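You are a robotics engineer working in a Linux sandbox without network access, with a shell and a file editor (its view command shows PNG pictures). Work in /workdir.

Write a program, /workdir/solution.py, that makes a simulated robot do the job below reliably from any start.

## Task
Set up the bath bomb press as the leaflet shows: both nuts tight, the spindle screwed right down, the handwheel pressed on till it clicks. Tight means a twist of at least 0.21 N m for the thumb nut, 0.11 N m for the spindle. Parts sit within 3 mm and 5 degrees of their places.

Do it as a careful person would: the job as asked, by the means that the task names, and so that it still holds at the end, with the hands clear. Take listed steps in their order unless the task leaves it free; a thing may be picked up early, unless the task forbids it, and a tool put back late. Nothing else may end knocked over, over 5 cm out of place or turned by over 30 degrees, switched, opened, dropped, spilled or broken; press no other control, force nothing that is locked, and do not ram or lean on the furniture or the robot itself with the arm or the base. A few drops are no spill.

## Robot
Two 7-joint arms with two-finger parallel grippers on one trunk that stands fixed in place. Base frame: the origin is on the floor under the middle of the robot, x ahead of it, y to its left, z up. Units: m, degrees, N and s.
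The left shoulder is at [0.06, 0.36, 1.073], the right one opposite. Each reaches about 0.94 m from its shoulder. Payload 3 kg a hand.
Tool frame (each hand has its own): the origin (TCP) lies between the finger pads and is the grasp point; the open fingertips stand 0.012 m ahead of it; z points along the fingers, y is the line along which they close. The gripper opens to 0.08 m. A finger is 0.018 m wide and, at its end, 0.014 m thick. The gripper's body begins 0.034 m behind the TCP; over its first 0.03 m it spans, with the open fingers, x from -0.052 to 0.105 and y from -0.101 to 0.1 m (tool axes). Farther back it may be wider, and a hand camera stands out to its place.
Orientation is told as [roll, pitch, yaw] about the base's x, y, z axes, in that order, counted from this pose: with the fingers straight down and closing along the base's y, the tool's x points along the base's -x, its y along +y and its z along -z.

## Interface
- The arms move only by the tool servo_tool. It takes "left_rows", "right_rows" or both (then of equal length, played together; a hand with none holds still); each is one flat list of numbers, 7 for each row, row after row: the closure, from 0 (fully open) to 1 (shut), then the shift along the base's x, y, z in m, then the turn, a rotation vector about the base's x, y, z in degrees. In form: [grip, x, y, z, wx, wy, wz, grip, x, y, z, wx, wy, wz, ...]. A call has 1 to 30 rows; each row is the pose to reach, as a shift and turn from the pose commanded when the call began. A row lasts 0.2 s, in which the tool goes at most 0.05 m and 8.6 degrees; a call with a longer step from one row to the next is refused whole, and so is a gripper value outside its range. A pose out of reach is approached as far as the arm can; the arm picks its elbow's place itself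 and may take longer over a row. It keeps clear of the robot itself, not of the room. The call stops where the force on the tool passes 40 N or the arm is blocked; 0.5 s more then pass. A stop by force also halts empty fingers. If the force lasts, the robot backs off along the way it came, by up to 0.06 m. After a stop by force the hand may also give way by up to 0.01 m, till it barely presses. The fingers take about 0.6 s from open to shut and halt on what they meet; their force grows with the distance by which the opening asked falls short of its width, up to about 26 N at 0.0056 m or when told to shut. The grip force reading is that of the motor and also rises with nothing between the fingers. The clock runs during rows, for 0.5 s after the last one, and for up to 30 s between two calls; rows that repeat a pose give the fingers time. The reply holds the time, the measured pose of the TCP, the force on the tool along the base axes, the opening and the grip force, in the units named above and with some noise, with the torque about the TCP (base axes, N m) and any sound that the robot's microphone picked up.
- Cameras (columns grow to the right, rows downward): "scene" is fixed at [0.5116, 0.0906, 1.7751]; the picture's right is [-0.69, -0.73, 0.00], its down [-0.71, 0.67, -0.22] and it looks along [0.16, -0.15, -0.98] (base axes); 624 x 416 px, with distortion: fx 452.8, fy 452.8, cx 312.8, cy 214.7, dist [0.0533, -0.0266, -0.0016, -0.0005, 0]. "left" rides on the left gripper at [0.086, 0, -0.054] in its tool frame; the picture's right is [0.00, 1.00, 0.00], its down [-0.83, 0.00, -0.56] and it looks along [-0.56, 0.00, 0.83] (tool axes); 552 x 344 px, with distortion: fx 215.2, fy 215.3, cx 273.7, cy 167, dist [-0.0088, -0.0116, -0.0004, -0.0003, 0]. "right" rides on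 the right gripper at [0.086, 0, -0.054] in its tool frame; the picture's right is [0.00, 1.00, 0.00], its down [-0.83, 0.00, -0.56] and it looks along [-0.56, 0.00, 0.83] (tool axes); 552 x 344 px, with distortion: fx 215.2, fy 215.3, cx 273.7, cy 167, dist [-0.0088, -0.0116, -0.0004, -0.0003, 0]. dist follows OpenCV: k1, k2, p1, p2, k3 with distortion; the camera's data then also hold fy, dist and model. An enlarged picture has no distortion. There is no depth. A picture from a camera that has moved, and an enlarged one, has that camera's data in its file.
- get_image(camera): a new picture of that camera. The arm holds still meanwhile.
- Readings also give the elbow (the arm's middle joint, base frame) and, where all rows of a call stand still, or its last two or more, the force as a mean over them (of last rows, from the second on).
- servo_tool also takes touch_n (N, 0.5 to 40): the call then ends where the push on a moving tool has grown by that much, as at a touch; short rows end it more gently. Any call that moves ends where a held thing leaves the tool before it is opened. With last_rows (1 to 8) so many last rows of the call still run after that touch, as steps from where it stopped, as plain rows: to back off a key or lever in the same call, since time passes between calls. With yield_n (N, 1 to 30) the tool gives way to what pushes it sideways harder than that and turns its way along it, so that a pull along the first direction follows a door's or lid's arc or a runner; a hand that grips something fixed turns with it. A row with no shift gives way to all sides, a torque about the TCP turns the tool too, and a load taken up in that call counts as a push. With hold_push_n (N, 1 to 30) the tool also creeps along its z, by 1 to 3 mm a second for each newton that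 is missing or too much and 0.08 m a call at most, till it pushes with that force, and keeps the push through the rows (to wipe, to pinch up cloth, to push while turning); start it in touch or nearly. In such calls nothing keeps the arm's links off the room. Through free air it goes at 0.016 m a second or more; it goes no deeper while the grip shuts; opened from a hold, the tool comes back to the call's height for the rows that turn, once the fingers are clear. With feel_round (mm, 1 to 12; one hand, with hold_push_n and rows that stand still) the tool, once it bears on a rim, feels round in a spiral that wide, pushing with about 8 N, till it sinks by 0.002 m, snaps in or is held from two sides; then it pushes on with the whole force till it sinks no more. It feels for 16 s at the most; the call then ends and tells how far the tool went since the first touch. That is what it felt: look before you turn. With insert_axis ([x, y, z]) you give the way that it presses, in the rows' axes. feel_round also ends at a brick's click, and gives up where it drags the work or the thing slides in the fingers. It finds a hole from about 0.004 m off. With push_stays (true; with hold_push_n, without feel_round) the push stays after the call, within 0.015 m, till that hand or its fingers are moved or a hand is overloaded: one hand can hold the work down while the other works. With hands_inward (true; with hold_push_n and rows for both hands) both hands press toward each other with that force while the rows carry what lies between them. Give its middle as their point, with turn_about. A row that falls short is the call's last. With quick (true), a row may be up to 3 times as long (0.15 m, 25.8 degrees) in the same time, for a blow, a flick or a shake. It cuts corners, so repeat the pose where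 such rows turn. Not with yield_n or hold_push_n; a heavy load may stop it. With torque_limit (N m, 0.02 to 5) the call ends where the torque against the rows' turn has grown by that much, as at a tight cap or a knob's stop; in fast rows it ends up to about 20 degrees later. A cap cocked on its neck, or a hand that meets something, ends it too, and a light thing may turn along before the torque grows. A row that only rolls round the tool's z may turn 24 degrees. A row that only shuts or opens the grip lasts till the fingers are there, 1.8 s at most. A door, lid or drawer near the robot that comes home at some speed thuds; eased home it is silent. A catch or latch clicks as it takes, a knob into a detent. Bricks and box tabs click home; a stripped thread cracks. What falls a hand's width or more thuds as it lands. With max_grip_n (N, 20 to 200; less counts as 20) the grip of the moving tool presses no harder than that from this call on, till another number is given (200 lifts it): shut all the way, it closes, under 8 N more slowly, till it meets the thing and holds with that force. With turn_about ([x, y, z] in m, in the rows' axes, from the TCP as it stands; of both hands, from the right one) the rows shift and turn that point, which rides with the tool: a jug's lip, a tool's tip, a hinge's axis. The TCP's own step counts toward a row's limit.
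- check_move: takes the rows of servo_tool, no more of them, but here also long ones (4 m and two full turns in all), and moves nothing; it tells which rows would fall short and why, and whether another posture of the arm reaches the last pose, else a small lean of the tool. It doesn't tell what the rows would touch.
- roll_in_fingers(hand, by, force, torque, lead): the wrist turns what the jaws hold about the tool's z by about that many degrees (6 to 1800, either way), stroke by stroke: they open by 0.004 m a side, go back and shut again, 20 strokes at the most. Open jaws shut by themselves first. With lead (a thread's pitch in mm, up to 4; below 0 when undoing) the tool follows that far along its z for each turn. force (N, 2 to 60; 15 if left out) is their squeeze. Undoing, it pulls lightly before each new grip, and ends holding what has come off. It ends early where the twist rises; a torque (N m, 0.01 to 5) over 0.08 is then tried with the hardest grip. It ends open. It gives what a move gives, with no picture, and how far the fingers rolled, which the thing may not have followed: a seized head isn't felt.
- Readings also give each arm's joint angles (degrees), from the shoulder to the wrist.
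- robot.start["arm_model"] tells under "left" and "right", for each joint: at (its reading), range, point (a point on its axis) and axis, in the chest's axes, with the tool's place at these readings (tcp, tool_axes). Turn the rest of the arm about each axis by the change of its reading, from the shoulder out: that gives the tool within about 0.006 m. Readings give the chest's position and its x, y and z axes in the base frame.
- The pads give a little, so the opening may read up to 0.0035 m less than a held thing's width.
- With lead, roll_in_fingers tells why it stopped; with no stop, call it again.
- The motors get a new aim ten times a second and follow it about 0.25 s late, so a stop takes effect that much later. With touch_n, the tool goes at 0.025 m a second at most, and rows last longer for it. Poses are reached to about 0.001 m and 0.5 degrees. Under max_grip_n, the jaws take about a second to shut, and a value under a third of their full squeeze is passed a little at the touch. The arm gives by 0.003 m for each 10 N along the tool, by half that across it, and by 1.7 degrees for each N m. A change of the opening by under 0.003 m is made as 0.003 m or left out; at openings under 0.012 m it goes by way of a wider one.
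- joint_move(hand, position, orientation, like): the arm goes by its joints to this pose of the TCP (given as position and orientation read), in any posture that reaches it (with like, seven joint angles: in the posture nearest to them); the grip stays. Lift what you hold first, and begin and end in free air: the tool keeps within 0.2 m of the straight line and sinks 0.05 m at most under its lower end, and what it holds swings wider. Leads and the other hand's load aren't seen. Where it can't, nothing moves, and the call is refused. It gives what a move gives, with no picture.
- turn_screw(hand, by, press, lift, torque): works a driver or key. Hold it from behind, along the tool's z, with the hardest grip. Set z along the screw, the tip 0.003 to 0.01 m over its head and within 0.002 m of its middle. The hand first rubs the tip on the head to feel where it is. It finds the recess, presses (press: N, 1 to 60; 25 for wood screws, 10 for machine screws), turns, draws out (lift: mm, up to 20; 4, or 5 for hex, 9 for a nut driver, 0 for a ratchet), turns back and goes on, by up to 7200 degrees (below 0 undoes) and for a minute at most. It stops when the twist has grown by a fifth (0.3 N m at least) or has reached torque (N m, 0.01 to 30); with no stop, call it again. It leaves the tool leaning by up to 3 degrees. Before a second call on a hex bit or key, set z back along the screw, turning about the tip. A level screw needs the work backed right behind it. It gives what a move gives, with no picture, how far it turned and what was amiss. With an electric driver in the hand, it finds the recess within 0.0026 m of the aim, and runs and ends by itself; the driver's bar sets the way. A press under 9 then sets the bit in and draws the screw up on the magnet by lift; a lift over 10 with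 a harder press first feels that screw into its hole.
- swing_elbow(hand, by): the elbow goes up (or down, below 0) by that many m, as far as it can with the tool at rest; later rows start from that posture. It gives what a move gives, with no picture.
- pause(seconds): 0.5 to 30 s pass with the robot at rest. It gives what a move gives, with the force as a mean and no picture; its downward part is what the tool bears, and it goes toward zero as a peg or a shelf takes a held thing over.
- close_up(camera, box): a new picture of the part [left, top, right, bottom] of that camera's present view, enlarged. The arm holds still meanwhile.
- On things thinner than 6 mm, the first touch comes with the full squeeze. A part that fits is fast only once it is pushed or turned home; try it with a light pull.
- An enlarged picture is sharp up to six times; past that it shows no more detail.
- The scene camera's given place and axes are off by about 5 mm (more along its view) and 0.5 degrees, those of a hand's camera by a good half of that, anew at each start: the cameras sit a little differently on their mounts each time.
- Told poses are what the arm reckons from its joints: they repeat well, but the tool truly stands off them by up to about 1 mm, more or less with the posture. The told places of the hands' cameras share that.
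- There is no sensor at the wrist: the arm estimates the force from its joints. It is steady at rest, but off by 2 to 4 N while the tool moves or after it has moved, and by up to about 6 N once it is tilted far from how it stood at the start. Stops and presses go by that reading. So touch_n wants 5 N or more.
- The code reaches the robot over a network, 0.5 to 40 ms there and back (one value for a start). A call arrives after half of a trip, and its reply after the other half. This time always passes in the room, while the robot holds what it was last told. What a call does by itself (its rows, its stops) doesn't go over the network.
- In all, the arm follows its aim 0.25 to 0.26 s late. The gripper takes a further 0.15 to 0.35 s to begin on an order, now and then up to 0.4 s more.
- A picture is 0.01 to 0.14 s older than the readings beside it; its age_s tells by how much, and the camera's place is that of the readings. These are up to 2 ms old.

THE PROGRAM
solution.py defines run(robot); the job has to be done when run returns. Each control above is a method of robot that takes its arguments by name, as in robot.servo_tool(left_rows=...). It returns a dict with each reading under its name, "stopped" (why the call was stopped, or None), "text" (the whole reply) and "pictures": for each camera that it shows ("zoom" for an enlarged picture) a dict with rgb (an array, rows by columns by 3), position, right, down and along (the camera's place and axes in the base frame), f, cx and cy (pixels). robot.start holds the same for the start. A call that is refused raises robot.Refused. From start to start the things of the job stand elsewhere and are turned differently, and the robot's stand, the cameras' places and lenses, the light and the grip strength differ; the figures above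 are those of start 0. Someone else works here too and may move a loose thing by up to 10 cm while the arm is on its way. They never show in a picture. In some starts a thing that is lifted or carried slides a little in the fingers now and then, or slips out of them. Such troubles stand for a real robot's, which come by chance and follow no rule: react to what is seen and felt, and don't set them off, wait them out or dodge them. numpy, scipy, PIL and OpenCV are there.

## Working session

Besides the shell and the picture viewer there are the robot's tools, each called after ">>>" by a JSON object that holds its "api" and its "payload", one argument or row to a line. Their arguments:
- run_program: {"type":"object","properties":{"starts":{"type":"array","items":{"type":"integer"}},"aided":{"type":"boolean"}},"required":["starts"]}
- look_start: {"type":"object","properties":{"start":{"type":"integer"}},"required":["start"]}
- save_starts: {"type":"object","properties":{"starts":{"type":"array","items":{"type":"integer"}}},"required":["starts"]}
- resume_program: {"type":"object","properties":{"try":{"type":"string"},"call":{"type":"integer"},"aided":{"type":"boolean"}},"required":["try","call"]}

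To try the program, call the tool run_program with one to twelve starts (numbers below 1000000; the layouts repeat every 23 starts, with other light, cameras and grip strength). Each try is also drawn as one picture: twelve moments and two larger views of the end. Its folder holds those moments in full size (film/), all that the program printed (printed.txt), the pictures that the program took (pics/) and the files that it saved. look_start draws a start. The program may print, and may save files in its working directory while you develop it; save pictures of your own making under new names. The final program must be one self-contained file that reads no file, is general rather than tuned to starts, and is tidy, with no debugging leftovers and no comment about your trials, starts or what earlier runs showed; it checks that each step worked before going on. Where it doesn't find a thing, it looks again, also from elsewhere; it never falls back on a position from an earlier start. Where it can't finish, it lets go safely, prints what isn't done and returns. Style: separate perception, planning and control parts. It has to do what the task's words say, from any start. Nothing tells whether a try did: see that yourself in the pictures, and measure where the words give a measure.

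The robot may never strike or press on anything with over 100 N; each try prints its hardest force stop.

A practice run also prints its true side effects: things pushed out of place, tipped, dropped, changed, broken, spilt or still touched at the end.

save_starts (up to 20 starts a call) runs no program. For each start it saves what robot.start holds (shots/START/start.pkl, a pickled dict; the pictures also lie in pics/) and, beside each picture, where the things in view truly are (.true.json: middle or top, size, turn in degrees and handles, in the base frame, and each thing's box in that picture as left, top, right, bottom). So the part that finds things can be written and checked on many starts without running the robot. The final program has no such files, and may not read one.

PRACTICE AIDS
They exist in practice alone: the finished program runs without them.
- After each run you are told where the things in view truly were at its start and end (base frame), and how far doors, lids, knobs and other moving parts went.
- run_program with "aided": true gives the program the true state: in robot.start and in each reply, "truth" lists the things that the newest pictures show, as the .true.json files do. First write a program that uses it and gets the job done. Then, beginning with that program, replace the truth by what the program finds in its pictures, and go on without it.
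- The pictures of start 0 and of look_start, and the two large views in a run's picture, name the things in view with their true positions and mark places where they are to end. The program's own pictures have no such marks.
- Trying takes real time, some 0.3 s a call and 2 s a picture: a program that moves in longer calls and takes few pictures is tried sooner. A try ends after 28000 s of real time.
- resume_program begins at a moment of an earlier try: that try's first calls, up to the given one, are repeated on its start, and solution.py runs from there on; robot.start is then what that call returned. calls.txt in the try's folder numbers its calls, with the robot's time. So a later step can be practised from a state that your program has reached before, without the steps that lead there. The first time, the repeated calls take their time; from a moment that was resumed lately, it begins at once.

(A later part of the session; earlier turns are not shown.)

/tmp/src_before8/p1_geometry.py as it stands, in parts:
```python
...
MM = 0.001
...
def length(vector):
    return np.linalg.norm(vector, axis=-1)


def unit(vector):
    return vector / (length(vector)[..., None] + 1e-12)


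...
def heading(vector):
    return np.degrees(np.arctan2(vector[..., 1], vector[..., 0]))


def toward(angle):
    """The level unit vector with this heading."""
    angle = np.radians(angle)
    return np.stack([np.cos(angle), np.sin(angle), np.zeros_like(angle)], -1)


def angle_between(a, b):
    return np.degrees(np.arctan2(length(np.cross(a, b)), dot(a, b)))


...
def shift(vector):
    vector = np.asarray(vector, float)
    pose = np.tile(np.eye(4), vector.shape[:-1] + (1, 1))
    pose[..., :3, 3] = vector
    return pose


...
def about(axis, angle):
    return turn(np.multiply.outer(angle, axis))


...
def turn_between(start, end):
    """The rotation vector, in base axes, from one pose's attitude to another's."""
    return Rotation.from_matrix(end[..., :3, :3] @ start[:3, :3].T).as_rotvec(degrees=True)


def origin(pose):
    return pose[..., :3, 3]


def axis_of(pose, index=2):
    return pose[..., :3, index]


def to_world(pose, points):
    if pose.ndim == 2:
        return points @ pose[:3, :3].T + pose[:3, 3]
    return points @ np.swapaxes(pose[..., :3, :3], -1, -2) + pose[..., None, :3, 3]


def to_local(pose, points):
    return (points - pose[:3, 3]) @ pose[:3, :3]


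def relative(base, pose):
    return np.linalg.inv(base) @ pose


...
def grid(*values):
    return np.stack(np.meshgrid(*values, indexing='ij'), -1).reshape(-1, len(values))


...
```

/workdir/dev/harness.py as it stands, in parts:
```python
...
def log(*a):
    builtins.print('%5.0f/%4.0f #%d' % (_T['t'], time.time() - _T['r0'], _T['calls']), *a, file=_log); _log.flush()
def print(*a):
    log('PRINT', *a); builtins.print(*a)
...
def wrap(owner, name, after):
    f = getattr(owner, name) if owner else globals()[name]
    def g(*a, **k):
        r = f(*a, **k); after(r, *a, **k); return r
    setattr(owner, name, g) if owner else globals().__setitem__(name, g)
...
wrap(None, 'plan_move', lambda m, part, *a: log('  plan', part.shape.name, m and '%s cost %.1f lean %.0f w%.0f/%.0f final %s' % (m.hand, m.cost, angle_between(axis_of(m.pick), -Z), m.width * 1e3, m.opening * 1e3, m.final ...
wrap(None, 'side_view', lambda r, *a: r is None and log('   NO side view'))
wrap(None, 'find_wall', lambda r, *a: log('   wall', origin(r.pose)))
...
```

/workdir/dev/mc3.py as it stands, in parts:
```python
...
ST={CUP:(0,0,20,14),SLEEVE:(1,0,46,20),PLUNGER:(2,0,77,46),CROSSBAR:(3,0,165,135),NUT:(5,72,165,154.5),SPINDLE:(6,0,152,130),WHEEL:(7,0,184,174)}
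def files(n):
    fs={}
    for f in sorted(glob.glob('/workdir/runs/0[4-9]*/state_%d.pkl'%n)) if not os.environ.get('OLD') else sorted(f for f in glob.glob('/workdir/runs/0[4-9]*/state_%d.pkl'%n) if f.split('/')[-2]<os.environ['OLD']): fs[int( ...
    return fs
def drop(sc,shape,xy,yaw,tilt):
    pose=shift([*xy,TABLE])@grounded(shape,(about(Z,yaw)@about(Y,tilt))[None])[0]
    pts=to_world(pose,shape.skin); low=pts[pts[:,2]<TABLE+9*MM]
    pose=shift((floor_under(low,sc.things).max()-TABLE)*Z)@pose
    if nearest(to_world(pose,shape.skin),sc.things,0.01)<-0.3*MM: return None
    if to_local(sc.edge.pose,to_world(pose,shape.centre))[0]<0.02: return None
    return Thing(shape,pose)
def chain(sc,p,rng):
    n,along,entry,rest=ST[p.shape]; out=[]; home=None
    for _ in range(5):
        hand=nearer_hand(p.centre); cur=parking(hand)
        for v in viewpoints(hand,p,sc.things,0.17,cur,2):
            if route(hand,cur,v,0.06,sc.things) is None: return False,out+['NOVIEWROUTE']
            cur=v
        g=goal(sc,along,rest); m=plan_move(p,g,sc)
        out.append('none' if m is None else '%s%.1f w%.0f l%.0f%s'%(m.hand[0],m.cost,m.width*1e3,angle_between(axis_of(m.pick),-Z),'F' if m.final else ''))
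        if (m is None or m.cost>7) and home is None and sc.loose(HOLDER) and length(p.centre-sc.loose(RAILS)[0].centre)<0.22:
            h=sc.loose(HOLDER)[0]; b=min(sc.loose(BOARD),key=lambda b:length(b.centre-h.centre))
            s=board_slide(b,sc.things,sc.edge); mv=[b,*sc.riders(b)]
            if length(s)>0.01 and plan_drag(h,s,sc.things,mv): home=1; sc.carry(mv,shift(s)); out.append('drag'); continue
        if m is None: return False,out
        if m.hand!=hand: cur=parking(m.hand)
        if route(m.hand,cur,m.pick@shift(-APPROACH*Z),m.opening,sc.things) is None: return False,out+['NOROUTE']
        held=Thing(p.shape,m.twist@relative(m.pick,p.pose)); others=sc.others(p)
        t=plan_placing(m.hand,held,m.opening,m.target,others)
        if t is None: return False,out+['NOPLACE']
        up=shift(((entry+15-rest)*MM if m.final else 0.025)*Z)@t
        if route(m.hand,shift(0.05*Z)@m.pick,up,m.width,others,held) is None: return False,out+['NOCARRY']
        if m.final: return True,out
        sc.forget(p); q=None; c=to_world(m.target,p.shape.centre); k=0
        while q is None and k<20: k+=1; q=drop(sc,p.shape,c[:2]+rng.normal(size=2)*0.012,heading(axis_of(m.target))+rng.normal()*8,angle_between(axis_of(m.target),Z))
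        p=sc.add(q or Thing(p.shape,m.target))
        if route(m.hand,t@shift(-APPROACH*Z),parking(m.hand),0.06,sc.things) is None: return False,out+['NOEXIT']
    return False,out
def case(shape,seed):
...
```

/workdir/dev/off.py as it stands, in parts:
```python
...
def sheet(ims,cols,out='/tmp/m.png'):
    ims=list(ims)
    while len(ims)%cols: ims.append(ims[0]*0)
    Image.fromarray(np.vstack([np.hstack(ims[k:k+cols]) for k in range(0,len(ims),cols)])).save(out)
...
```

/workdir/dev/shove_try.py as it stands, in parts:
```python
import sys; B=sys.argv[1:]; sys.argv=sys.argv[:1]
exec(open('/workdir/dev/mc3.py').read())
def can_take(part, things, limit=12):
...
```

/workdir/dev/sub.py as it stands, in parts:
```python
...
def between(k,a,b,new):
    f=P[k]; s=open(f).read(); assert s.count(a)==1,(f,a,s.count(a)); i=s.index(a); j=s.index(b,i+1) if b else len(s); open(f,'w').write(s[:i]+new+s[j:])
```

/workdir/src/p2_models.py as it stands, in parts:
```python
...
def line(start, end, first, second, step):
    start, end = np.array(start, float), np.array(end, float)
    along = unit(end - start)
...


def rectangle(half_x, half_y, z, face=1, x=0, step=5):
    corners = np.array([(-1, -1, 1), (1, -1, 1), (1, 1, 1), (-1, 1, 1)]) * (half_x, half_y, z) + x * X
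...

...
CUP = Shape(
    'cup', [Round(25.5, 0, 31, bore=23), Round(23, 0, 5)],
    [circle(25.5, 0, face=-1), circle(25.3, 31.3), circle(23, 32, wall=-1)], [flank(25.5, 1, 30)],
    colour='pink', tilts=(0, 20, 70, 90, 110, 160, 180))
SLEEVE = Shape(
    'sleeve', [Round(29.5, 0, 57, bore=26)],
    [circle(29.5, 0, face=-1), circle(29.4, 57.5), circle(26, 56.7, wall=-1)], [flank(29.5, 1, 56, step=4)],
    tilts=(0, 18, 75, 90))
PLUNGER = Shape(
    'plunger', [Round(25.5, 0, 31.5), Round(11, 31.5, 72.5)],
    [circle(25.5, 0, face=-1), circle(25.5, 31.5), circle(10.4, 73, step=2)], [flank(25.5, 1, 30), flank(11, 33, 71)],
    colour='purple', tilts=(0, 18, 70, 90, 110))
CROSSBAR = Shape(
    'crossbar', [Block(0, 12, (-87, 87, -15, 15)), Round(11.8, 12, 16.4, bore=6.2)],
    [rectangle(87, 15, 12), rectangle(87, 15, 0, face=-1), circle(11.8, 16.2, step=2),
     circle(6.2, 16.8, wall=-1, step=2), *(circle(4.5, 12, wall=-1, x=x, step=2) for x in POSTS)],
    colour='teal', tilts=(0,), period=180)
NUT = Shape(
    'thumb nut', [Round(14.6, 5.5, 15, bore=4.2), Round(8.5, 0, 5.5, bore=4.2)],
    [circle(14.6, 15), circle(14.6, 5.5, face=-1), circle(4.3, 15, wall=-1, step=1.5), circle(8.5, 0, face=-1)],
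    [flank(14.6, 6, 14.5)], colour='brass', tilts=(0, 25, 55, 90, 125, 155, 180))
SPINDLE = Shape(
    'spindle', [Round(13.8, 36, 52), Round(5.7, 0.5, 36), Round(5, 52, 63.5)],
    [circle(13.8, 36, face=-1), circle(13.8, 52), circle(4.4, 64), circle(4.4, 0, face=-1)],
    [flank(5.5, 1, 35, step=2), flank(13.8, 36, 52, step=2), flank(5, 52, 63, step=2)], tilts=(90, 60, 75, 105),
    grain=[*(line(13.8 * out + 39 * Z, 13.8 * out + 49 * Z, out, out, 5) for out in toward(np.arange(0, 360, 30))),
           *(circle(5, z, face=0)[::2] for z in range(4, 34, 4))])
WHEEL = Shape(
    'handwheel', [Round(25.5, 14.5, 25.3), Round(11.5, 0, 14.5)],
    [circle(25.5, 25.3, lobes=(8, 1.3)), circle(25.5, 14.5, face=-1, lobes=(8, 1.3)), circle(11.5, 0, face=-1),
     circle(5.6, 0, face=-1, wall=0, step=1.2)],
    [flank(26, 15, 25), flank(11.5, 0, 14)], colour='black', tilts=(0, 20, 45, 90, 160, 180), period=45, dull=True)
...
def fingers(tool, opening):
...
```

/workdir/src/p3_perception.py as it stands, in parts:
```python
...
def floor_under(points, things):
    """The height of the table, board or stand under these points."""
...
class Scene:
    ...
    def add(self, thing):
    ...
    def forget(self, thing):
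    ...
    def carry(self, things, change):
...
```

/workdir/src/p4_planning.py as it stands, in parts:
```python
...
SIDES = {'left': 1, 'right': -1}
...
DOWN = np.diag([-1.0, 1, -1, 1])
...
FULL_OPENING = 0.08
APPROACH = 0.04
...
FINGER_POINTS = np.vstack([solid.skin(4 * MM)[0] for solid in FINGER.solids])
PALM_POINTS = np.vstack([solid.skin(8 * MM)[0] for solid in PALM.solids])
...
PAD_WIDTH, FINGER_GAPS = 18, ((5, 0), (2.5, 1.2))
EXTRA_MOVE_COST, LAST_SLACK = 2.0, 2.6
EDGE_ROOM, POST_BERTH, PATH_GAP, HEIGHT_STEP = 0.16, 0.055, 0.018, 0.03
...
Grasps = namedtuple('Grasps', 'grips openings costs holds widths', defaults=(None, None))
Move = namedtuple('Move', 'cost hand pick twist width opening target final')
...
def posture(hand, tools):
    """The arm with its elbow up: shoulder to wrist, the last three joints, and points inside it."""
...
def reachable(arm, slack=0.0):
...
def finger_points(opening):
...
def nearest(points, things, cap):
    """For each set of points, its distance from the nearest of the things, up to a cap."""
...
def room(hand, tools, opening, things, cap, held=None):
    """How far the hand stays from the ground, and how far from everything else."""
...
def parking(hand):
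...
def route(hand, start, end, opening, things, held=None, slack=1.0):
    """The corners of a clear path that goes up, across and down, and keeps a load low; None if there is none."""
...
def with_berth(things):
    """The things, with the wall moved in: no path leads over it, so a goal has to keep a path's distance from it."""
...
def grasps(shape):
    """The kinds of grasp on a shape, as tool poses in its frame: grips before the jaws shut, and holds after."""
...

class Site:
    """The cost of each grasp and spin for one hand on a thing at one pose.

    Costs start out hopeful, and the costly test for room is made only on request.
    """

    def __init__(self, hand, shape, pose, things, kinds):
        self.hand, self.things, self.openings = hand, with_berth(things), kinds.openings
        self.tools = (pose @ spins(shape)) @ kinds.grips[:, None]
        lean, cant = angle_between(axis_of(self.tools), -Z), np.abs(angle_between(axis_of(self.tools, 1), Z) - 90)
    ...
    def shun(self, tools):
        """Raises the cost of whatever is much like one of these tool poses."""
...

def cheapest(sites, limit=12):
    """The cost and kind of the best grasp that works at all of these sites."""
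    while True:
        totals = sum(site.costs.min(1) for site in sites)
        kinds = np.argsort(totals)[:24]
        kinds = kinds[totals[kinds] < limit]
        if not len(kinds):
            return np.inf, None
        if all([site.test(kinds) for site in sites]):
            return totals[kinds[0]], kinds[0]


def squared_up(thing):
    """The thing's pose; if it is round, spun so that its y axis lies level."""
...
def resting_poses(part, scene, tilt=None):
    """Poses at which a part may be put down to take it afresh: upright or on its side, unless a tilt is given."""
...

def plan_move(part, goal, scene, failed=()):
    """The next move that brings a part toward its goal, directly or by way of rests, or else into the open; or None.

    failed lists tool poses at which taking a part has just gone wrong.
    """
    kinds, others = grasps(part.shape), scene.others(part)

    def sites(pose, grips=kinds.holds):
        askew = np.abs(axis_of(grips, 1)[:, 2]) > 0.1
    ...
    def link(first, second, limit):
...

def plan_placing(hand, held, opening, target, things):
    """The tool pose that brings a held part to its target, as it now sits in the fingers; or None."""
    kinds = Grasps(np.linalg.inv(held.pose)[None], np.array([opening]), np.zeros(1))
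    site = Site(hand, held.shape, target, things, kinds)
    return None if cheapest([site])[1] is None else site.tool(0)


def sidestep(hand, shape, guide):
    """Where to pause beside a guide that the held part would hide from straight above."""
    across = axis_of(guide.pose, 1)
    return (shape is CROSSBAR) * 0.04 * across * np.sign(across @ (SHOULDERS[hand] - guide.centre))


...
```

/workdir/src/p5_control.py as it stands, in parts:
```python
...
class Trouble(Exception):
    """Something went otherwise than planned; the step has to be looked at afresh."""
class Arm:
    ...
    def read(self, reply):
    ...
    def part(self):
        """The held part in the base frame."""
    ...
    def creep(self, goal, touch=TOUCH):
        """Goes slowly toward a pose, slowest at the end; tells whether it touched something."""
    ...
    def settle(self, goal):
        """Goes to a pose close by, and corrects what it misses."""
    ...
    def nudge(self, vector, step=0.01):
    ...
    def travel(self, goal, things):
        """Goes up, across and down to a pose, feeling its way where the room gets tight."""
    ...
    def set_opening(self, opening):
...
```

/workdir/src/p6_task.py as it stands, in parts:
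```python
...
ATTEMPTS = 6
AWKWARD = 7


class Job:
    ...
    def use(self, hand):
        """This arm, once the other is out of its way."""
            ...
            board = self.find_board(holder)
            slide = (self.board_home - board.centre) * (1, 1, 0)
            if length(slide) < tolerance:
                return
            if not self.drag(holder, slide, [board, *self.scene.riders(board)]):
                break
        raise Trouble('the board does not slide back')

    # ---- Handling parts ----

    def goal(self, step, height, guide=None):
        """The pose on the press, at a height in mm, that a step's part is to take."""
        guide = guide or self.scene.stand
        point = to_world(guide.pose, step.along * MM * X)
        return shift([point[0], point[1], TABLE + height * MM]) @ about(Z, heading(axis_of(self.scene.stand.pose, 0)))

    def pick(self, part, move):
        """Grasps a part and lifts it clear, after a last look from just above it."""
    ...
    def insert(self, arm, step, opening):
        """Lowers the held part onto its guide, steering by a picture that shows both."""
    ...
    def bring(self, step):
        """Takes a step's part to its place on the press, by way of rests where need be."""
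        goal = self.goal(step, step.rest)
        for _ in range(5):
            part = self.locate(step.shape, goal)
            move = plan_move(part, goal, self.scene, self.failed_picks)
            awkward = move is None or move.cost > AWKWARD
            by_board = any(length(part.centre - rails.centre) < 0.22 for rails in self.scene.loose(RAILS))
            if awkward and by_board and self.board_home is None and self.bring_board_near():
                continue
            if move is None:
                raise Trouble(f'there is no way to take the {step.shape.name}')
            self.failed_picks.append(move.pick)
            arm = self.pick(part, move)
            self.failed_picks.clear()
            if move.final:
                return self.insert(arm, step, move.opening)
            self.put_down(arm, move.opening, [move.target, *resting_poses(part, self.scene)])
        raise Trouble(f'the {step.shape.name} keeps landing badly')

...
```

```bash
cd /workdir && cat > /tmp/e.py <<'E'
import sys; sys.path.insert(0,'dev'); from sub import *
sub(4,'''def sidestep(hand, shape, guide):''','''def pusher(hand, part, slide, scene):
    """The steepest tool pose from which shut fingers have room to push a part this far; or None."""
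    way, skin = unit(slide), to_world(part.pose, part.shape.skin) - part.centre
    rear = (skin @ way)[np.abs(skin @ np.cross(Z, way)) < 0.015].min()
    tip = part.centre + (rear - 0.018) * way + (skin[:, 2].min() + 0.013) * Z
    lean, yaw, roll = grid((5, 20, 40, 55), np.arange(0, 360, 20), np.arange(0, 360, 30)).T
    tools = shift(tip) @ about(Z, yaw) @ about(Y, -lean) @ DOWN @ about(Z, roll) @ shift(-6 * MM * Z)
    for share, back in ((0, 0), (1, 0), (0.67, 0), (0.33, 0), (0, APPROACH / 2), (0, APPROACH)):
        poses = shift(share * slide) @ tools @ shift(-back * Z)
        usable = reachable(posture(hand, poses), slack=0.85)
        if usable.any():
            things = with_berth(scene.others(part) if share else scene.things)
            usable[usable] = np.min(room(hand, poses[usable], 0, things, 0.01), 0) > 2 * MM
        if not usable.any():
            return None
        tools = tools[usable]
    return tools[axis_of(tools)[:, 2].argmin()]


def plan_shove(part, scene):
    """The hand, tool pose and shortest slide that push a part to where it can be taken; or None."""
    others, skin = scene.others(part), to_world(part.pose, part.shape.skin)
    for distance, bearing in sorted(grid((0.035, 0.06, 0.09), np.arange(0, 360, 20)).tolist()):
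        slide = distance * toward(bearing)
        insets = to_local(scene.edge.pose, part.centre + np.outer((0, 1), slide))[:, 0]
        track = skin + 3 * MM * Z + np.outer(np.linspace(0.1, 1, 10), slide)[:, None]
        if insets[1] < min(insets[0], EDGE_ROOM / 2) or nearest(track, others, 0.01).min() < 0:
            continue
        fall = floor_under(skin + slide, others).max() - skin[:, 2].min()
        pose = shift(slide - 7 * MM * unit(slide) + fall * Z) @ squared_up(part)
        sites = (Site(hand, part.shape, pose, others, grasps(part.shape)) for hand in SIDES)
        plans = [(hand, tool, slide) for hand in SIDES if (tool := pusher(hand, part, slide, scene)) is not None]
        if plans and any(cheapest([site], EASY)[1] is not None for site in sites):
            return min(plans, key=lambda plan: axis_of(plan[1])[2])
    return None


def sidestep(hand, shape, guide):''')
sub(4,"EXTRA_MOVE_COST, LAST_SLACK = 2.0, 2.6","EXTRA_MOVE_COST, EASY, AWKWARD = 2.0, 6, 7\nLAST_SLACK = 2.6")
sub(6,"AWKWARD = 7\n","")
sub(6,'''    # ---- Handling parts ----
''','''    def shove(self, part):
        """Pushes a part that can't be taken where it lies toward more room, with shut fingers."""
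        plan = plan_shove(part, self.scene)
        if plan is None:
            raise Trouble(f'there is no way to take the {part.shape.name}')
        hand, tool, slide = plan
        arm = self.use(hand)
        arm.set_opening(0)
        arm.travel(tool @ shift(-APPROACH * Z), self.scene.things)
        if not arm.creep(tool):
            arm.creep(shift(slide) @ tool)
            self.scene.carry([part], shift(origin(arm.tool) - origin(tool)))
            arm.settle(tool)
        arm.nudge(-APPROACH * axis_of(arm.tool))

    # ---- Handling parts ----
''')
sub(6,"""                raise Trouble(f'there is no way to take the {step.shape.name}')
""","""                self.shove(part)
                continue
""")
sub('h',"wrap(None, 'side_view'","wrap(None, 'plan_shove', lambda r, *a: log('  SHOVE', r and (r[0], angle_between(axis_of(r[1]), -Z), r[2])))\nwrap(None, 'side_view'")
E
python3 /tmp/e.py; cat > /tmp/a.py <<'E'
import sys; B=sys.argv[1:]; sys.argv=sys.argv[:1]
exec(open('/workdir/dev/mc3.py').read())
def top(sc,p,txt,extra=()):
    im=np.full((420,420,3),255,np.uint8); c=p.centre
    f=lambda P:np.stack([210-(P[:,1]-c[1])*1000,210-(P[:,0]-c[0])*1000],1).round().astype(np.int32)
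    for t in [*sc.things,*extra]:
        for s in t.shape.solids:
            h=cv2.convexHull(f(to_world(t.pose,s.skin(0.004 if t.shape.radius<.15 else .05)[0]))); cv2.polylines(im,[h],True,(255,0,0) if t is p else (0,0,255) if t in extra else (0,0,0),1,cv2.LINE_AA)
    e=f(to_world(sc.edge.pose,np.array([[0,-1,0],[0,1,0.]]))); cv2.line(im,tuple(e[0].tolist()),tuple(e[1].tolist()),(0,160,0))
    cv2.putText(im,txt,(3,14),0,.42,(0,0,255)); cv2.rectangle(im,(0,0),(419,419),(128,128,128)); return im
ims=[]
for seed in (170,188,197,230,238,252,1033,1176,1208,1239,1304,1112):
    shape=[SPINDLE,NUT,WHEEL,SPINDLE,CUP,NUT,SLEEVE,NUT,PLUNGER,WHEEL,CROSSBAR][seed%11]
    k,sc,p,rng,txt=case(shape,seed); t=time.time(); r=plan_shove(p,sc); t=time.time()-t
    ims.append(top(sc,p,'%d '%seed+txt,[*fingers(r[1],0),*fingers(shift(r[2])@r[1],0)] if r else []))
    out=None
    if r:
        ro=route(r[0],parking(r[0]),r[1]@shift(-APPROACH*Z),0,sc.things) is not None
        sc.forget(p); q=drop(sc,shape,(p.centre+r[2]-0.007*unit(r[2]))[:2],heading(axis_of(p.pose,1))-90,angle_between(axis_of(p.pose),Z)); out=ro,q and chain(sc,sc.add(q),rng)
    print(seed,txt,r and (r[0],round(angle_between(axis_of(r[1]),-Z)),r[2]),'%.0fs'%t,out,flush=True)
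sheet(ims,4)
E
python3 /tmp/a.py
```

```text
170 thumb nut L18 [ 0.788 -0.008  0.748] y170 t180 None 6s None
188 thumb nut L9 [0.78  0.04  0.747] y-24 t0 None 8s None
197 crossbar L21 [ 0.672 -0.092  0.748] y180 t0 ('right', 5, array([-0.035,  0.   ,  0.   ])) 2s (True, (True, ['r9.0 w30 l45F']))
230 crossbar L1 [ 0.785 -0.187  0.758] y-3 t0 None 1s None
238 thumb nut L14 [ 0.719 -0.08   0.756] y58 t102 ('right', 5, array([-0.0268, -0.0225,  0.    ])) 8s (True, (False, ['none', 'drag', 'none']))
252 crossbar L9 [ 0.83 -0.07  0.76] y-68 t0 None 5s None
1033 crossbar L19 [ 0.747 -0.026  0.76 ] y15 t0 ('right', 5, array([-0.0329,  0.012 ,  0.    ])) 2s (True, (True, ['l7.3 w30 l37', 'drag', 'l7.3 w30 l37', 'l0.2 w30 l0F']))
1176 crossbar L18 [ 0.723 -0.073  0.76 ] y-143 t0 None 10s None
1208 handwheel L15 [0.632 0.002 0.779] y-10 t97 None 3s None
1239 thumb nut L18 [ 0.744 -0.101  0.756] y-169 t102 ('right', 5, array([-0.035,  0.   ,  0.   ])) 7s (True, (False, ['none', 'drag', 'none']))
1304 sleeve L12 [0.788 0.013 0.782] y151 t90 ('left', 20, array([-0.0175, -0.0303,  0.    ])) 2s (True, None)
1112 thumb nut L4 [ 0.718 -0.002  0.768] y43 t102 None 7s None
```

View /tmp/m.png

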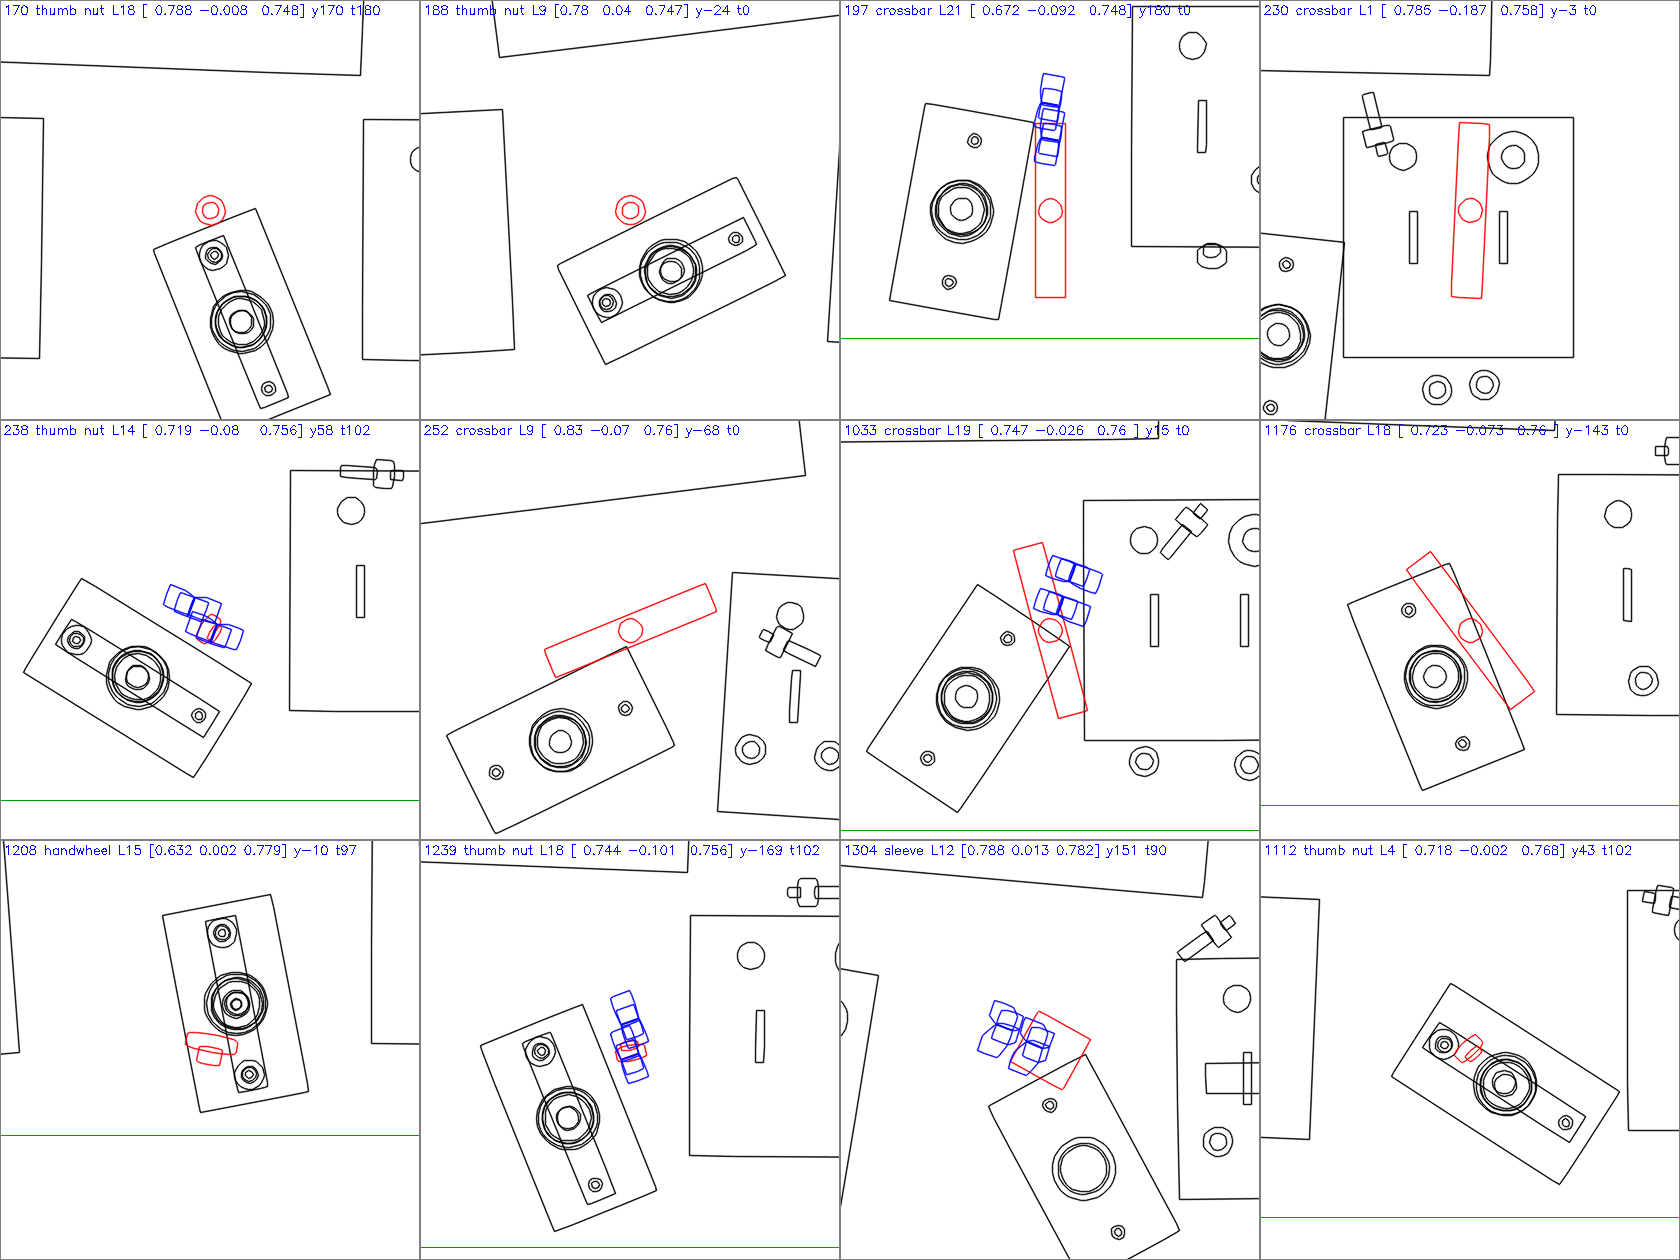

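```bash
cd /workdir && cat > /tmp/a.py <<'E'
import sys; B=sys.argv[1:]; sys.argv=sys.argv[:1]
exec(open('/workdir/dev/mc3.py').read())
@functools.cache
def rough(shape):
    kinds=[]
    for hold, opening, cost, h2, width in list(zip(*grasps(shape)))[::2]:
        if not np.allclose(hold,h2): continue
        for cant,yaw in grid((0,-9,9,-18,18),(0,-20,20))[1:]:
            grip=hold@about(X,cant)@about(Z,yaw)
            for o in np.arange(width+6*MM,min(width+26*MM,0.0801),5*MM):
                f=finger_points(o)
                if shape.distance(to_world(grip,np.vstack([f,f-0.012*Z,PALM_POINTS]))).min()>2*MM:
                    kinds.append((grip,o,cost+2+(cant/12)**2+(yaw/20)**2,hold,width)); break
    return Grasps(*map(np.array,zip(*kinds)))
def test(seed,shape):
    k,sc,p,rng,txt=case(shape,seed); t=time.time(); G=rough(shape); t0=time.time()-t
    r=[(h,*cheapest([Site(h,shape,squared_up(p),sc.others(p),G)])) for h in SIDES]
    print(seed,txt,len(G.costs),[(h,round(c,1),turn_between(np.eye(4),relative(G.holds[k],G.grips[k])).round()) for h,c,k in r if k is not None],'%.0fs %.0fs'%(t0,time.time()-t),flush=True)
for seed in (170,188,197,230,238,252,1033,1176,1208,1239,1304,1112):
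    test(seed,[SPINDLE,NUT,WHEEL,SPINDLE,CUP,NUT,SLEEVE,NUT,PLUNGER,WHEEL,CROSSBAR][seed%11])
E
python3 /tmp/a.py
```

```text
170 thumb nut L18 [ 0.788 -0.008  0.748] y170 t180 6832 [] 7s 36s
188 thumb nut L9 [0.78  0.04  0.747] y-24 t0 6832 [] 0s 35s
197 crossbar L21 [ 0.672 -0.092  0.748] y180 t0 4996 [('left', np.float64(7.2), array([ 18.,   3., -20.]))] 9s 13s
230 crossbar L1 [ 0.785 -0.187  0.758] y-3 t0 4996 [('left', np.float64(8.3), array([-9.,  2., 20.])), ('right', np.float64(3.2), array([9., 0., 0.]))] 0s 0s
238 thumb nut L14 [ 0.719 -0.08   0.756] y58 t102 6832 [('right', np.float64(4.6), array([-18.,   0.,   0.]))] 0s 21s
252 crossbar L9 [ 0.83 -0.07  0.76] y-68 t0 4996 [('right', np.float64(3.8), array([18.,  0.,  0.]))] 0s 0s
1033 crossbar L19 [ 0.747 -0.026  0.76 ] y15 t0 4996 [('left', np.float64(5.5), array([ -9.,  -2., -20.])), ('right', np.float64(6.5), array([ 9., -2., 20.]))] 0s 2s
1176 crossbar L18 [ 0.723 -0.073  0.76 ] y-143 t0 4996 [('right', np.float64(6.8), array([ 18.,   3., -20.]))] 0s 3s
1208 handwheel L15 [0.632 0.002 0.779] y-10 t97 6520 [] 6s 42s
1239 thumb nut L18 [ 0.744 -0.101  0.756] y-169 t102 6832 [('right', np.float64(2.8), array([-9.,  0.,  0.]))] 0s 11s
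1304 sleeve L12 [0.788 0.013 0.782] y151 t90 1240 [('left', np.float64(4.1), array([ -9.,  -2., -20.])), ('right', np.float64(5.0), array([  0.,   0., -20.]))] 1s 3s
1112 thumb nut L4 [ 0.718 -0.002  0.768] y43 t102 6832 [] 0s 34s
```

```bash
cd /workdir && cat > /tmp/e.py <<'E'
import sys; sys.path.insert(0,'dev'); from sub import *
between(4,"def pusher(","def sidestep(","")
sub(4,"EXTRA_MOVE_COST, EASY, AWKWARD = 2.0, 6, 7\nLAST_SLACK = 2.6","EXTRA_MOVE_COST, AWKWARD, COST_LIMIT = 2.0, 7, 12\nLAST_SLACK = 2.6")
between(6,"    def shove(self, part):","    # ---- Handling parts ----","")
sub(6,"""            if move is None:
                self.shove(part)
                continue
""","""            move = move or plan_rescue(part, self.scene, self.failed_picks)
            if move is None:
                raise Trouble(f'there is no way to take the {step.shape.name}')
""")
sub('h',"wrap(None, 'plan_shove', lambda r, *a: log('  SHOVE', r and (r[0], angle_between(axis_of(r[1]), -Z), r[2])))\n","wrap(None, 'plan_rescue', lambda m, *a: log('  RESCUE', m and (m.hand, m.cost, m.opening, turn_between(np.eye(4), m.twist))))\n")
sub(4,'''class Site:
''','''@functools.cache
def rough_grasps(shape):
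    """Grasps that are a little askew, for where the jaws have no room to lie square to the thing."""
    def gaps(tool, opening):
        return [shape.distance(to_world(finger.pose, FINGER_POINTS)).min() for finger in fingers(tool, opening)]

    kinds = []
    for square, _, cost, hold, width in list(zip(*grasps(shape)))[::len(FINGER_GAPS)]:
        for cant, yaw in grid((0, -9, 9, -18, 18), (0, -20, 20))[1:] if np.allclose(square, hold) else ():
            grip = square @ about(X, cant) @ about(Z, yaw)
            openings = np.minimum(width + np.arange(6, 27, 5) * MM, FULL_OPENING)
            opening = next((opening for opening in openings if min(gaps(grip, opening)) > 2 * MM), None)
            if opening and max(gaps(grip @ shift(-3 * MM * Z), width - 4 * MM)) < 0:
                kinds.append((grip, opening, cost + (cant / 12) ** 2 + (yaw / 20) ** 2, hold, width))
    return Grasps(*map(np.array, zip(*kinds)))


class Site:
''')
sub(4,"def cheapest(sites, limit=12):","def cheapest(sites, limit=COST_LIMIT):")
between(4,"def plan_move(part, goal, scene, failed=()):","def plan_placing(",'''def link(places, limit=COST_LIMIT):
    """The cost, kind and hand of the best grasp that works at all of these places, each a site for either hand."""
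    options = [(*cheapest([sites[hand] for sites in places], limit), hand) for hand in SIDES]
    return min(options, key=lambda option: option[0])


class Handling:
    """The ways to take a part by some kinds of grasp, and to set it down elsewhere.

    failed lists tool poses at which taking it has just gone wrong.
    """

    def __init__(self, part, scene, kinds, failed):
        self.part, self.scene, self.kinds = part, scene, kinds
        self.picks = self.sites(squared_up(part), kinds)
        for site in self.picks.values():
            site.shun(failed)
        self.possible = any(cheapest([site])[1] is not None for site in self.picks.values())

    def sites(self, pose, kinds):
        return {hand: Site(hand, self.part.shape, pose, self.scene.others(self.part), kinds) for hand in SIDES}

    def ends(self, target, final=False):
        _, openings, costs, holds, _ = self.kinds
        askew = np.abs(axis_of(holds, 1)[:, 2]) > 0.1
        return self.sites(target, Grasps(holds, openings, np.where(askew & final, np.inf, costs)))

    def move(self, ends, target, final=False, limit=COST_LIMIT):
        cost, kind, hand = link([self.picks, ends], limit)
        if kind is None:
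            return None
        grip, opening, _, hold, width = (values[kind] for values in self.kinds)
        return Move(cost, hand, self.picks[hand].tool(kind), relative(hold, grip), width, opening, target, final)

    def into_the_open(self):
        """A move to any place with more room, where the part is to lie as it does now; or None."""
        tilt = 90 * round(angle_between(axis_of(self.part.pose), Z) / 90)
        moves = (self.move(self.ends(target), target) for target in resting_poses(self.part, self.scene, tilt)
                 if self.possible and length(origin(target) - self.part.centre) > 0.05)
        return next(filter(None, moves), None)


def plan_move(part, goal, scene, failed=()):
    """The next move that brings a part toward its goal, directly or by way of rests, or else into the open; or None."""
    handling = Handling(part, scene, grasps(part.shape), failed)
    if not handling.possible:
        return None
    best, move, stops = 18, None, []
    for target in (goal, *resting_poses(part, scene)):
        standing, final = axis_of(target)[2] > 0.9, target is goal
        toll = 0
        if not final:
            way, turned = length(origin(target) - origin(part.pose)), angle_between(axis_of(target), axis_of(part.pose))
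            toll = EXTRA_MOVE_COST * (1 if standing or part.shape is SPINDLE else 2) + 4 * way + turned / 200
        if stops and best < toll + 1:
            continue
        ends = handling.ends(target, final)
        onward = min((toll + rest + link([ends, stop], best - toll - rest)[0] for stop, rest in stops), default=0)
        if standing and len(stops) < 3 and np.isfinite(onward):
            stops.append((ends, onward))
        if better := handling.move(ends, target, final, best - onward):
            best, move = better.cost + onward, better
    return move or handling.into_the_open()


def plan_rescue(part, scene, failed=()):
    """A move by a rough grasp that frees a part from a tight spot; or None."""
    return Handling(part, scene, rough_grasps(part.shape), failed).into_the_open()


''')
s=open('dev/mc3.py').read().replace("        if m is None: return False,out\n","        if m is None: m=plan_rescue(p,sc); out.append('rescue %s'%(m and (m.hand,round(m.cost,1),m.opening,turn_between(np.eye(4),m.twist).round()),))\n        if m is None: return False,out\n"); open('dev/mc3.py','w').write(s)
E
python3 /tmp/e.py; cat > /tmp/a.py <<'E'
import sys; B=sys.argv[1:]; sys.argv=sys.argv[:1]
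exec(open('/workdir/dev/mc3.py').read())
for seed in map(int,B):
    shape=[SPINDLE,NUT,WHEEL,SPINDLE,CUP,NUT,SLEEVE,NUT,PLUNGER,WHEEL,CROSSBAR][seed%11]
    k,sc,p,rng,txt=case(shape,seed); t=time.time(); r=chain(sc,p,rng)
    print(seed,txt,files(ST[shape][0])[k],r,len(rough_grasps(shape).costs),'%.0fs'%(time.time()-t),flush=True)
import resource; print(resource.getrusage(resource.RUSAGE_SELF).ru_maxrss/1e3,'MB')
E
python3 /tmp/a.py 197 230 252 1033 1176 1304 1208 & python3 /tmp/a.py 238 1239 188; wait
```

```text
197 crossbar L21 [ 0.672 -0.092  0.748] y180 t0 /workdir/runs/060_start67/state_3.pkl (True, ['none', 'drag', 'none', "rescue ('left', np.float64(11.0), np.float64(0.051000000000000004), array([ 18.,   3., -20.]))", 'l0.2 w30 l0F']) 4618 8s
230 crossbar L1 [ 0.785 -0.187  0.758] y-3 t0 /workdir/runs/054_start70/state_3.pkl (True, ['none', 'drag', 'none', "rescue ('left', np.float64(7.2), np.float64(0.040999999999999995), array([-9., -0., -0.]))", 'l0.2 w30 l0F']) 4618 2s
252 crossbar L9 [ 0.83 -0.07  0.76] y-68 t0 /workdir/runs/062_start78/state_3.pkl (True, ['none', "rescue ('right', np.float64(8.2), np.float64(0.056), array([-18.,   3.,  20.]))", 'l0.2 w30 l0F']) 4618 1s
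1033 crossbar L19 [ 0.747 -0.026  0.76 ] y15 t0 /workdir/runs/062_start65/state_3.pkl (True, ['none', 'drag', 'none', "rescue ('left', np.float64(9.2), np.float64(0.051000000000000004), array([ -9.,  -2., -20.]))", 'l0.2 w30 l0F']) 4618 2s
1176 crossbar L18 [ 0.723 -0.073  0.76 ] y-143 t0 /workdir/runs/062_start64/state_3.pkl (True, ['none', 'drag', 'none', "rescue ('right', np.float64(10.9), np.float64(0.051000000000000004), array([ 18.,   3., -20.]))", 'l0.2 w30 l0F']) 4618 4s
1304 sleeve L12 [0.788 0.013 0.782] y151 t90 /workdir/runs/062_start81/state_1.pkl (True, ['none', "rescue ('left', np.float64(4.2), np.float64(0.08), array([  9.,   2., -20.]))", 'l0.2 w59 l0', 'l2.4 w59 l30F']) 1212 5s
238 thumb nut L14 [ 0.719 -0.08   0.756] y58 t102 /workdir/runs/054_start60/state_5.pkl (True, ['none', 'drag', 'none', "rescue ('right', np.float64(6.0), np.float64(0.031), array([-18.,   0.,   0.]))", 'r2.4 w29 l37F']) 5358 31s
1239 thumb nut L18 [ 0.744 -0.101  0.756] y-169 t102 /workdir/runs/062_start64/state_5.pkl (True, ['none', 'drag', 'none', "rescue ('right', np.float64(4.4), np.float64(0.031), array([ -9.,  -2., -20.]))", 'r2.6 w29 l30F']) 5358 22s
1208 handwheel L15 [0.632 0.002 0.779] y-10 t97 /workdir/runs/054_start61/state_7.pkl (False, ['none', 'rescue None']) 3718 32s
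183.604 MB
188 thumb nut L9 [0.78  0.04  0.747] y-24 t0 /workdir/runs/062_start78/state_5.pkl (False, ['none', 'rescue None']) 5358 30s
288.944 MB
```

```bash
cd /workdir && cat dev/fast.py; cat > dev/rough.py <<'E'
exec(open('/workdir/dev/fast.py').read(), globals())
rng=np.random.default_rng(int(abs(robot.start['left_position'][0])*1e4)+SEED)
_pm=plan_move; _rg=rough_grasps; _seen=set()
def plan_move(part,goal,scene,failed=()):
    n=len(scene.fitted)
    if n not in _seen:
        _seen.add(n)
        for _ in range(3):
            m=plan_rescue(part,scene,failed)
            if m: return m._replace(cost=1)
    return _pm(part,goal,scene,failed)
def rough_grasps(shape):
    G=_rg(shape); T=np.array([turn_between(np.eye(4),relative(h,g)) for h,g in zip(G.holds,G.grips)])
    big=np.flatnonzero(length(T)>17)
    keep=length(T-T[rng.choice(big)])<1
    return Grasps(*(v[keep] for v in G))
E
./build EXTRA=dev/rough.py
```

```text
for k in (4,5,6): STEPS[k]=STEPS[k]._replace(seat=STEPS[k].rest)
STEPS[7]=STEPS[7]._replace(entry=194,rest=184,seat=183)
def _t(self,part,step): self.stand_over(origin(part.pose)+SCREW_GRIPS[step.shape]*Z,0.041,part)
Job.tighten=_t
```

>>> {"api": "run_program", "payload": {
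  "starts": [62,75,78],
  "aided": true
}}

```text
start 62: the program ran to its end; ended at 1031 s after 587 calls; force stops 0; side effects: none; picture: runs/063_start62/film.png
truly, at the start (base frame, m): press stand middle [0.716, 0.106, 0.822], turned -56.0 degrees; pink mold cup middle [0.655, 0.274, 0.766], turned -161.0 degrees; mold sleeve middle [0.708, 0.521, 0.769], turned -161.0 degrees; purple plunger middle [0.812, 0.306, 0.787], turned -90.0 degrees; crossbar middle [0.758, -0.175, 0.768], turned -90.0 degrees; thumb nut middle [0.666, -0.087, 0.757], turned -7.0 degrees; thumb nut middle [0.613, -0.169, 0.747], turned -54.0 degrees; spindle middle [0.811, -0.132, 0.764], turned 120.0 degrees; black handwheel middle [0.838, -0.23, 0.763], turned -90.0 degrees; parts board middle [0.747, 0.356, 0.745], turned -90.0 degrees; parts board middle [0.758, -0.175, 0.765], turned -90.0 degrees
truly, at the end (base frame, m): press stand middle [0.687, 0.077, 0.822], turned -55.0 degrees; pink mold cup middle [0.687, 0.078, 0.77], turned -146.0 degrees; mold sleeve middle [0.687, 0.078, 0.789], turned -173.0 degrees; purple plunger middle [0.687, 0.077, 0.823], turned -79.0 degrees; crossbar middle [0.687, 0.078, 0.883], turned 125.0 degrees; thumb nut middle [0.728, 0.018, 0.902], turned 82.0 degrees; thumb nut middle [0.645, 0.136, 0.902], turned -65.0 degrees; spindle middle [0.687, 0.078, 0.902], turned -108.0 degrees; black handwheel middle [0.687, 0.078, 0.936], turned 178.0 degrees; door middle [0.05, -0.572, 0.999], turned to 0.0 degrees (shut 0.0, open 100.0)
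truly, parts that move: door turns from 0 (shut) to 100 (open) degrees: 0 at the start, 0 to 0 on the way, 0 at the end
The press is set up.

start 75: the program ran to its end; ended at 1104 s after 586 calls; force stops 0; side effects: none; picture: runs/063_start75/film.png
truly, at the start (base frame, m): press stand middle [0.755, -0.008, 0.822], turned -116.0 degrees; pink mold cup middle [0.619, 0.223, 0.761], turned 17.0 degrees; mold sleeve middle [0.725, 0.377, 0.779], turned -120.0 degrees; purple plunger middle [0.815, 0.174, 0.787], turned -139.0 degrees; crossbar middle [0.758, -0.283, 0.768], turned -95.0 degrees; thumb nut middle [0.669, -0.218, 0.757], turned 71.0 degrees; thumb nut middle [0.695, -0.303, 0.757], turned 72.0 degrees; spindle middle [0.852, -0.275, 0.764], turned -23.0 degrees; black handwheel middle [0.851, -0.4, 0.763], turned 108.0 degrees; parts board middle [0.762, 0.284, 0.745], turned -88.0 degrees; parts board middle [0.758, -0.283, 0.765], turned -95.0 degrees
truly, at the end (base frame, m): press stand middle [0.689, -0.029, 0.822], turned -114.0 degrees; pink mold cup middle [0.689, -0.029, 0.77], turned -136.0 degrees; mold sleeve middle [0.689, -0.028, 0.789], turned -177.0 degrees; purple plunger middle [0.689, -0.028, 0.823], turned 175.0 degrees; crossbar middle [0.688, -0.03, 0.883], turned 65.0 degrees; thumb nut middle [0.659, -0.095, 0.902], turned 13.0 degrees; thumb nut middle [0.718, 0.036, 0.902], turned 122.0 degrees; spindle middle [0.688, -0.03, 0.902], turned -17.0 degrees; black handwheel middle [0.688, -0.03, 0.936], turned 164.0 degrees
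Trouble: the cup has been moved.
The press is set up.

start 78: the program ran to its end; ended at 1019 s after 551 calls; force stops 0; side effects: none; picture: runs/063_start78/film.png
truly, at the start (base frame, m): press stand middle [0.719, -0.001, 0.822], turned -64.0 degrees; pink mold cup middle [0.643, 0.24, 0.766], turned 81.0 degrees; mold sleeve middle [0.688, 0.426, 0.769], turned -8.0 degrees; purple plunger middle [0.872, 0.156, 0.782], turned -22.0 degrees; crossbar middle [0.76, -0.279, 0.768], turned -94.0 degrees; thumb nut middle [0.71, -0.189, 0.757], turned 46.0 degrees; thumb nut middle [0.704, -0.268, 0.757], turned -84.0 degrees; spindle middle [0.812, -0.228, 0.764], turned -117.0 degrees; black handwheel middle [0.837, -0.339, 0.763], turned -94.0 degrees; parts board middle [0.755, 0.276, 0.745], turned -87.0 degrees; parts board middle [0.76, -0.279, 0.765], turned -94.0 degrees
truly, at the end (base frame, m): press stand middle [0.719, -0.001, 0.822], turned -64.0 degrees; pink mold cup middle [0.719, 0.0, 0.77], turned 79.0 degrees; mold sleeve middle [0.718, 0.001, 0.789], turned -19.0 degrees; purple plunger middle [0.718, 0.001, 0.823], turned 36.0 degrees; crossbar middle [0.718, 0.0, 0.883], turned -64.0 degrees; thumb nut middle [0.751, -0.065, 0.902], turned 118.0 degrees; thumb nut middle [0.687, 0.064, 0.902], turned -114.0 degrees; spindle middle [0.718, 0.0, 0.902], turned -177.0 degrees; black handwheel middle [0.718, 0.0, 0.936], turned 3.0 degrees
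Trouble: the fingers missed the spindle.
Trouble: the right hand met something on its way down.
The press is set up.
```

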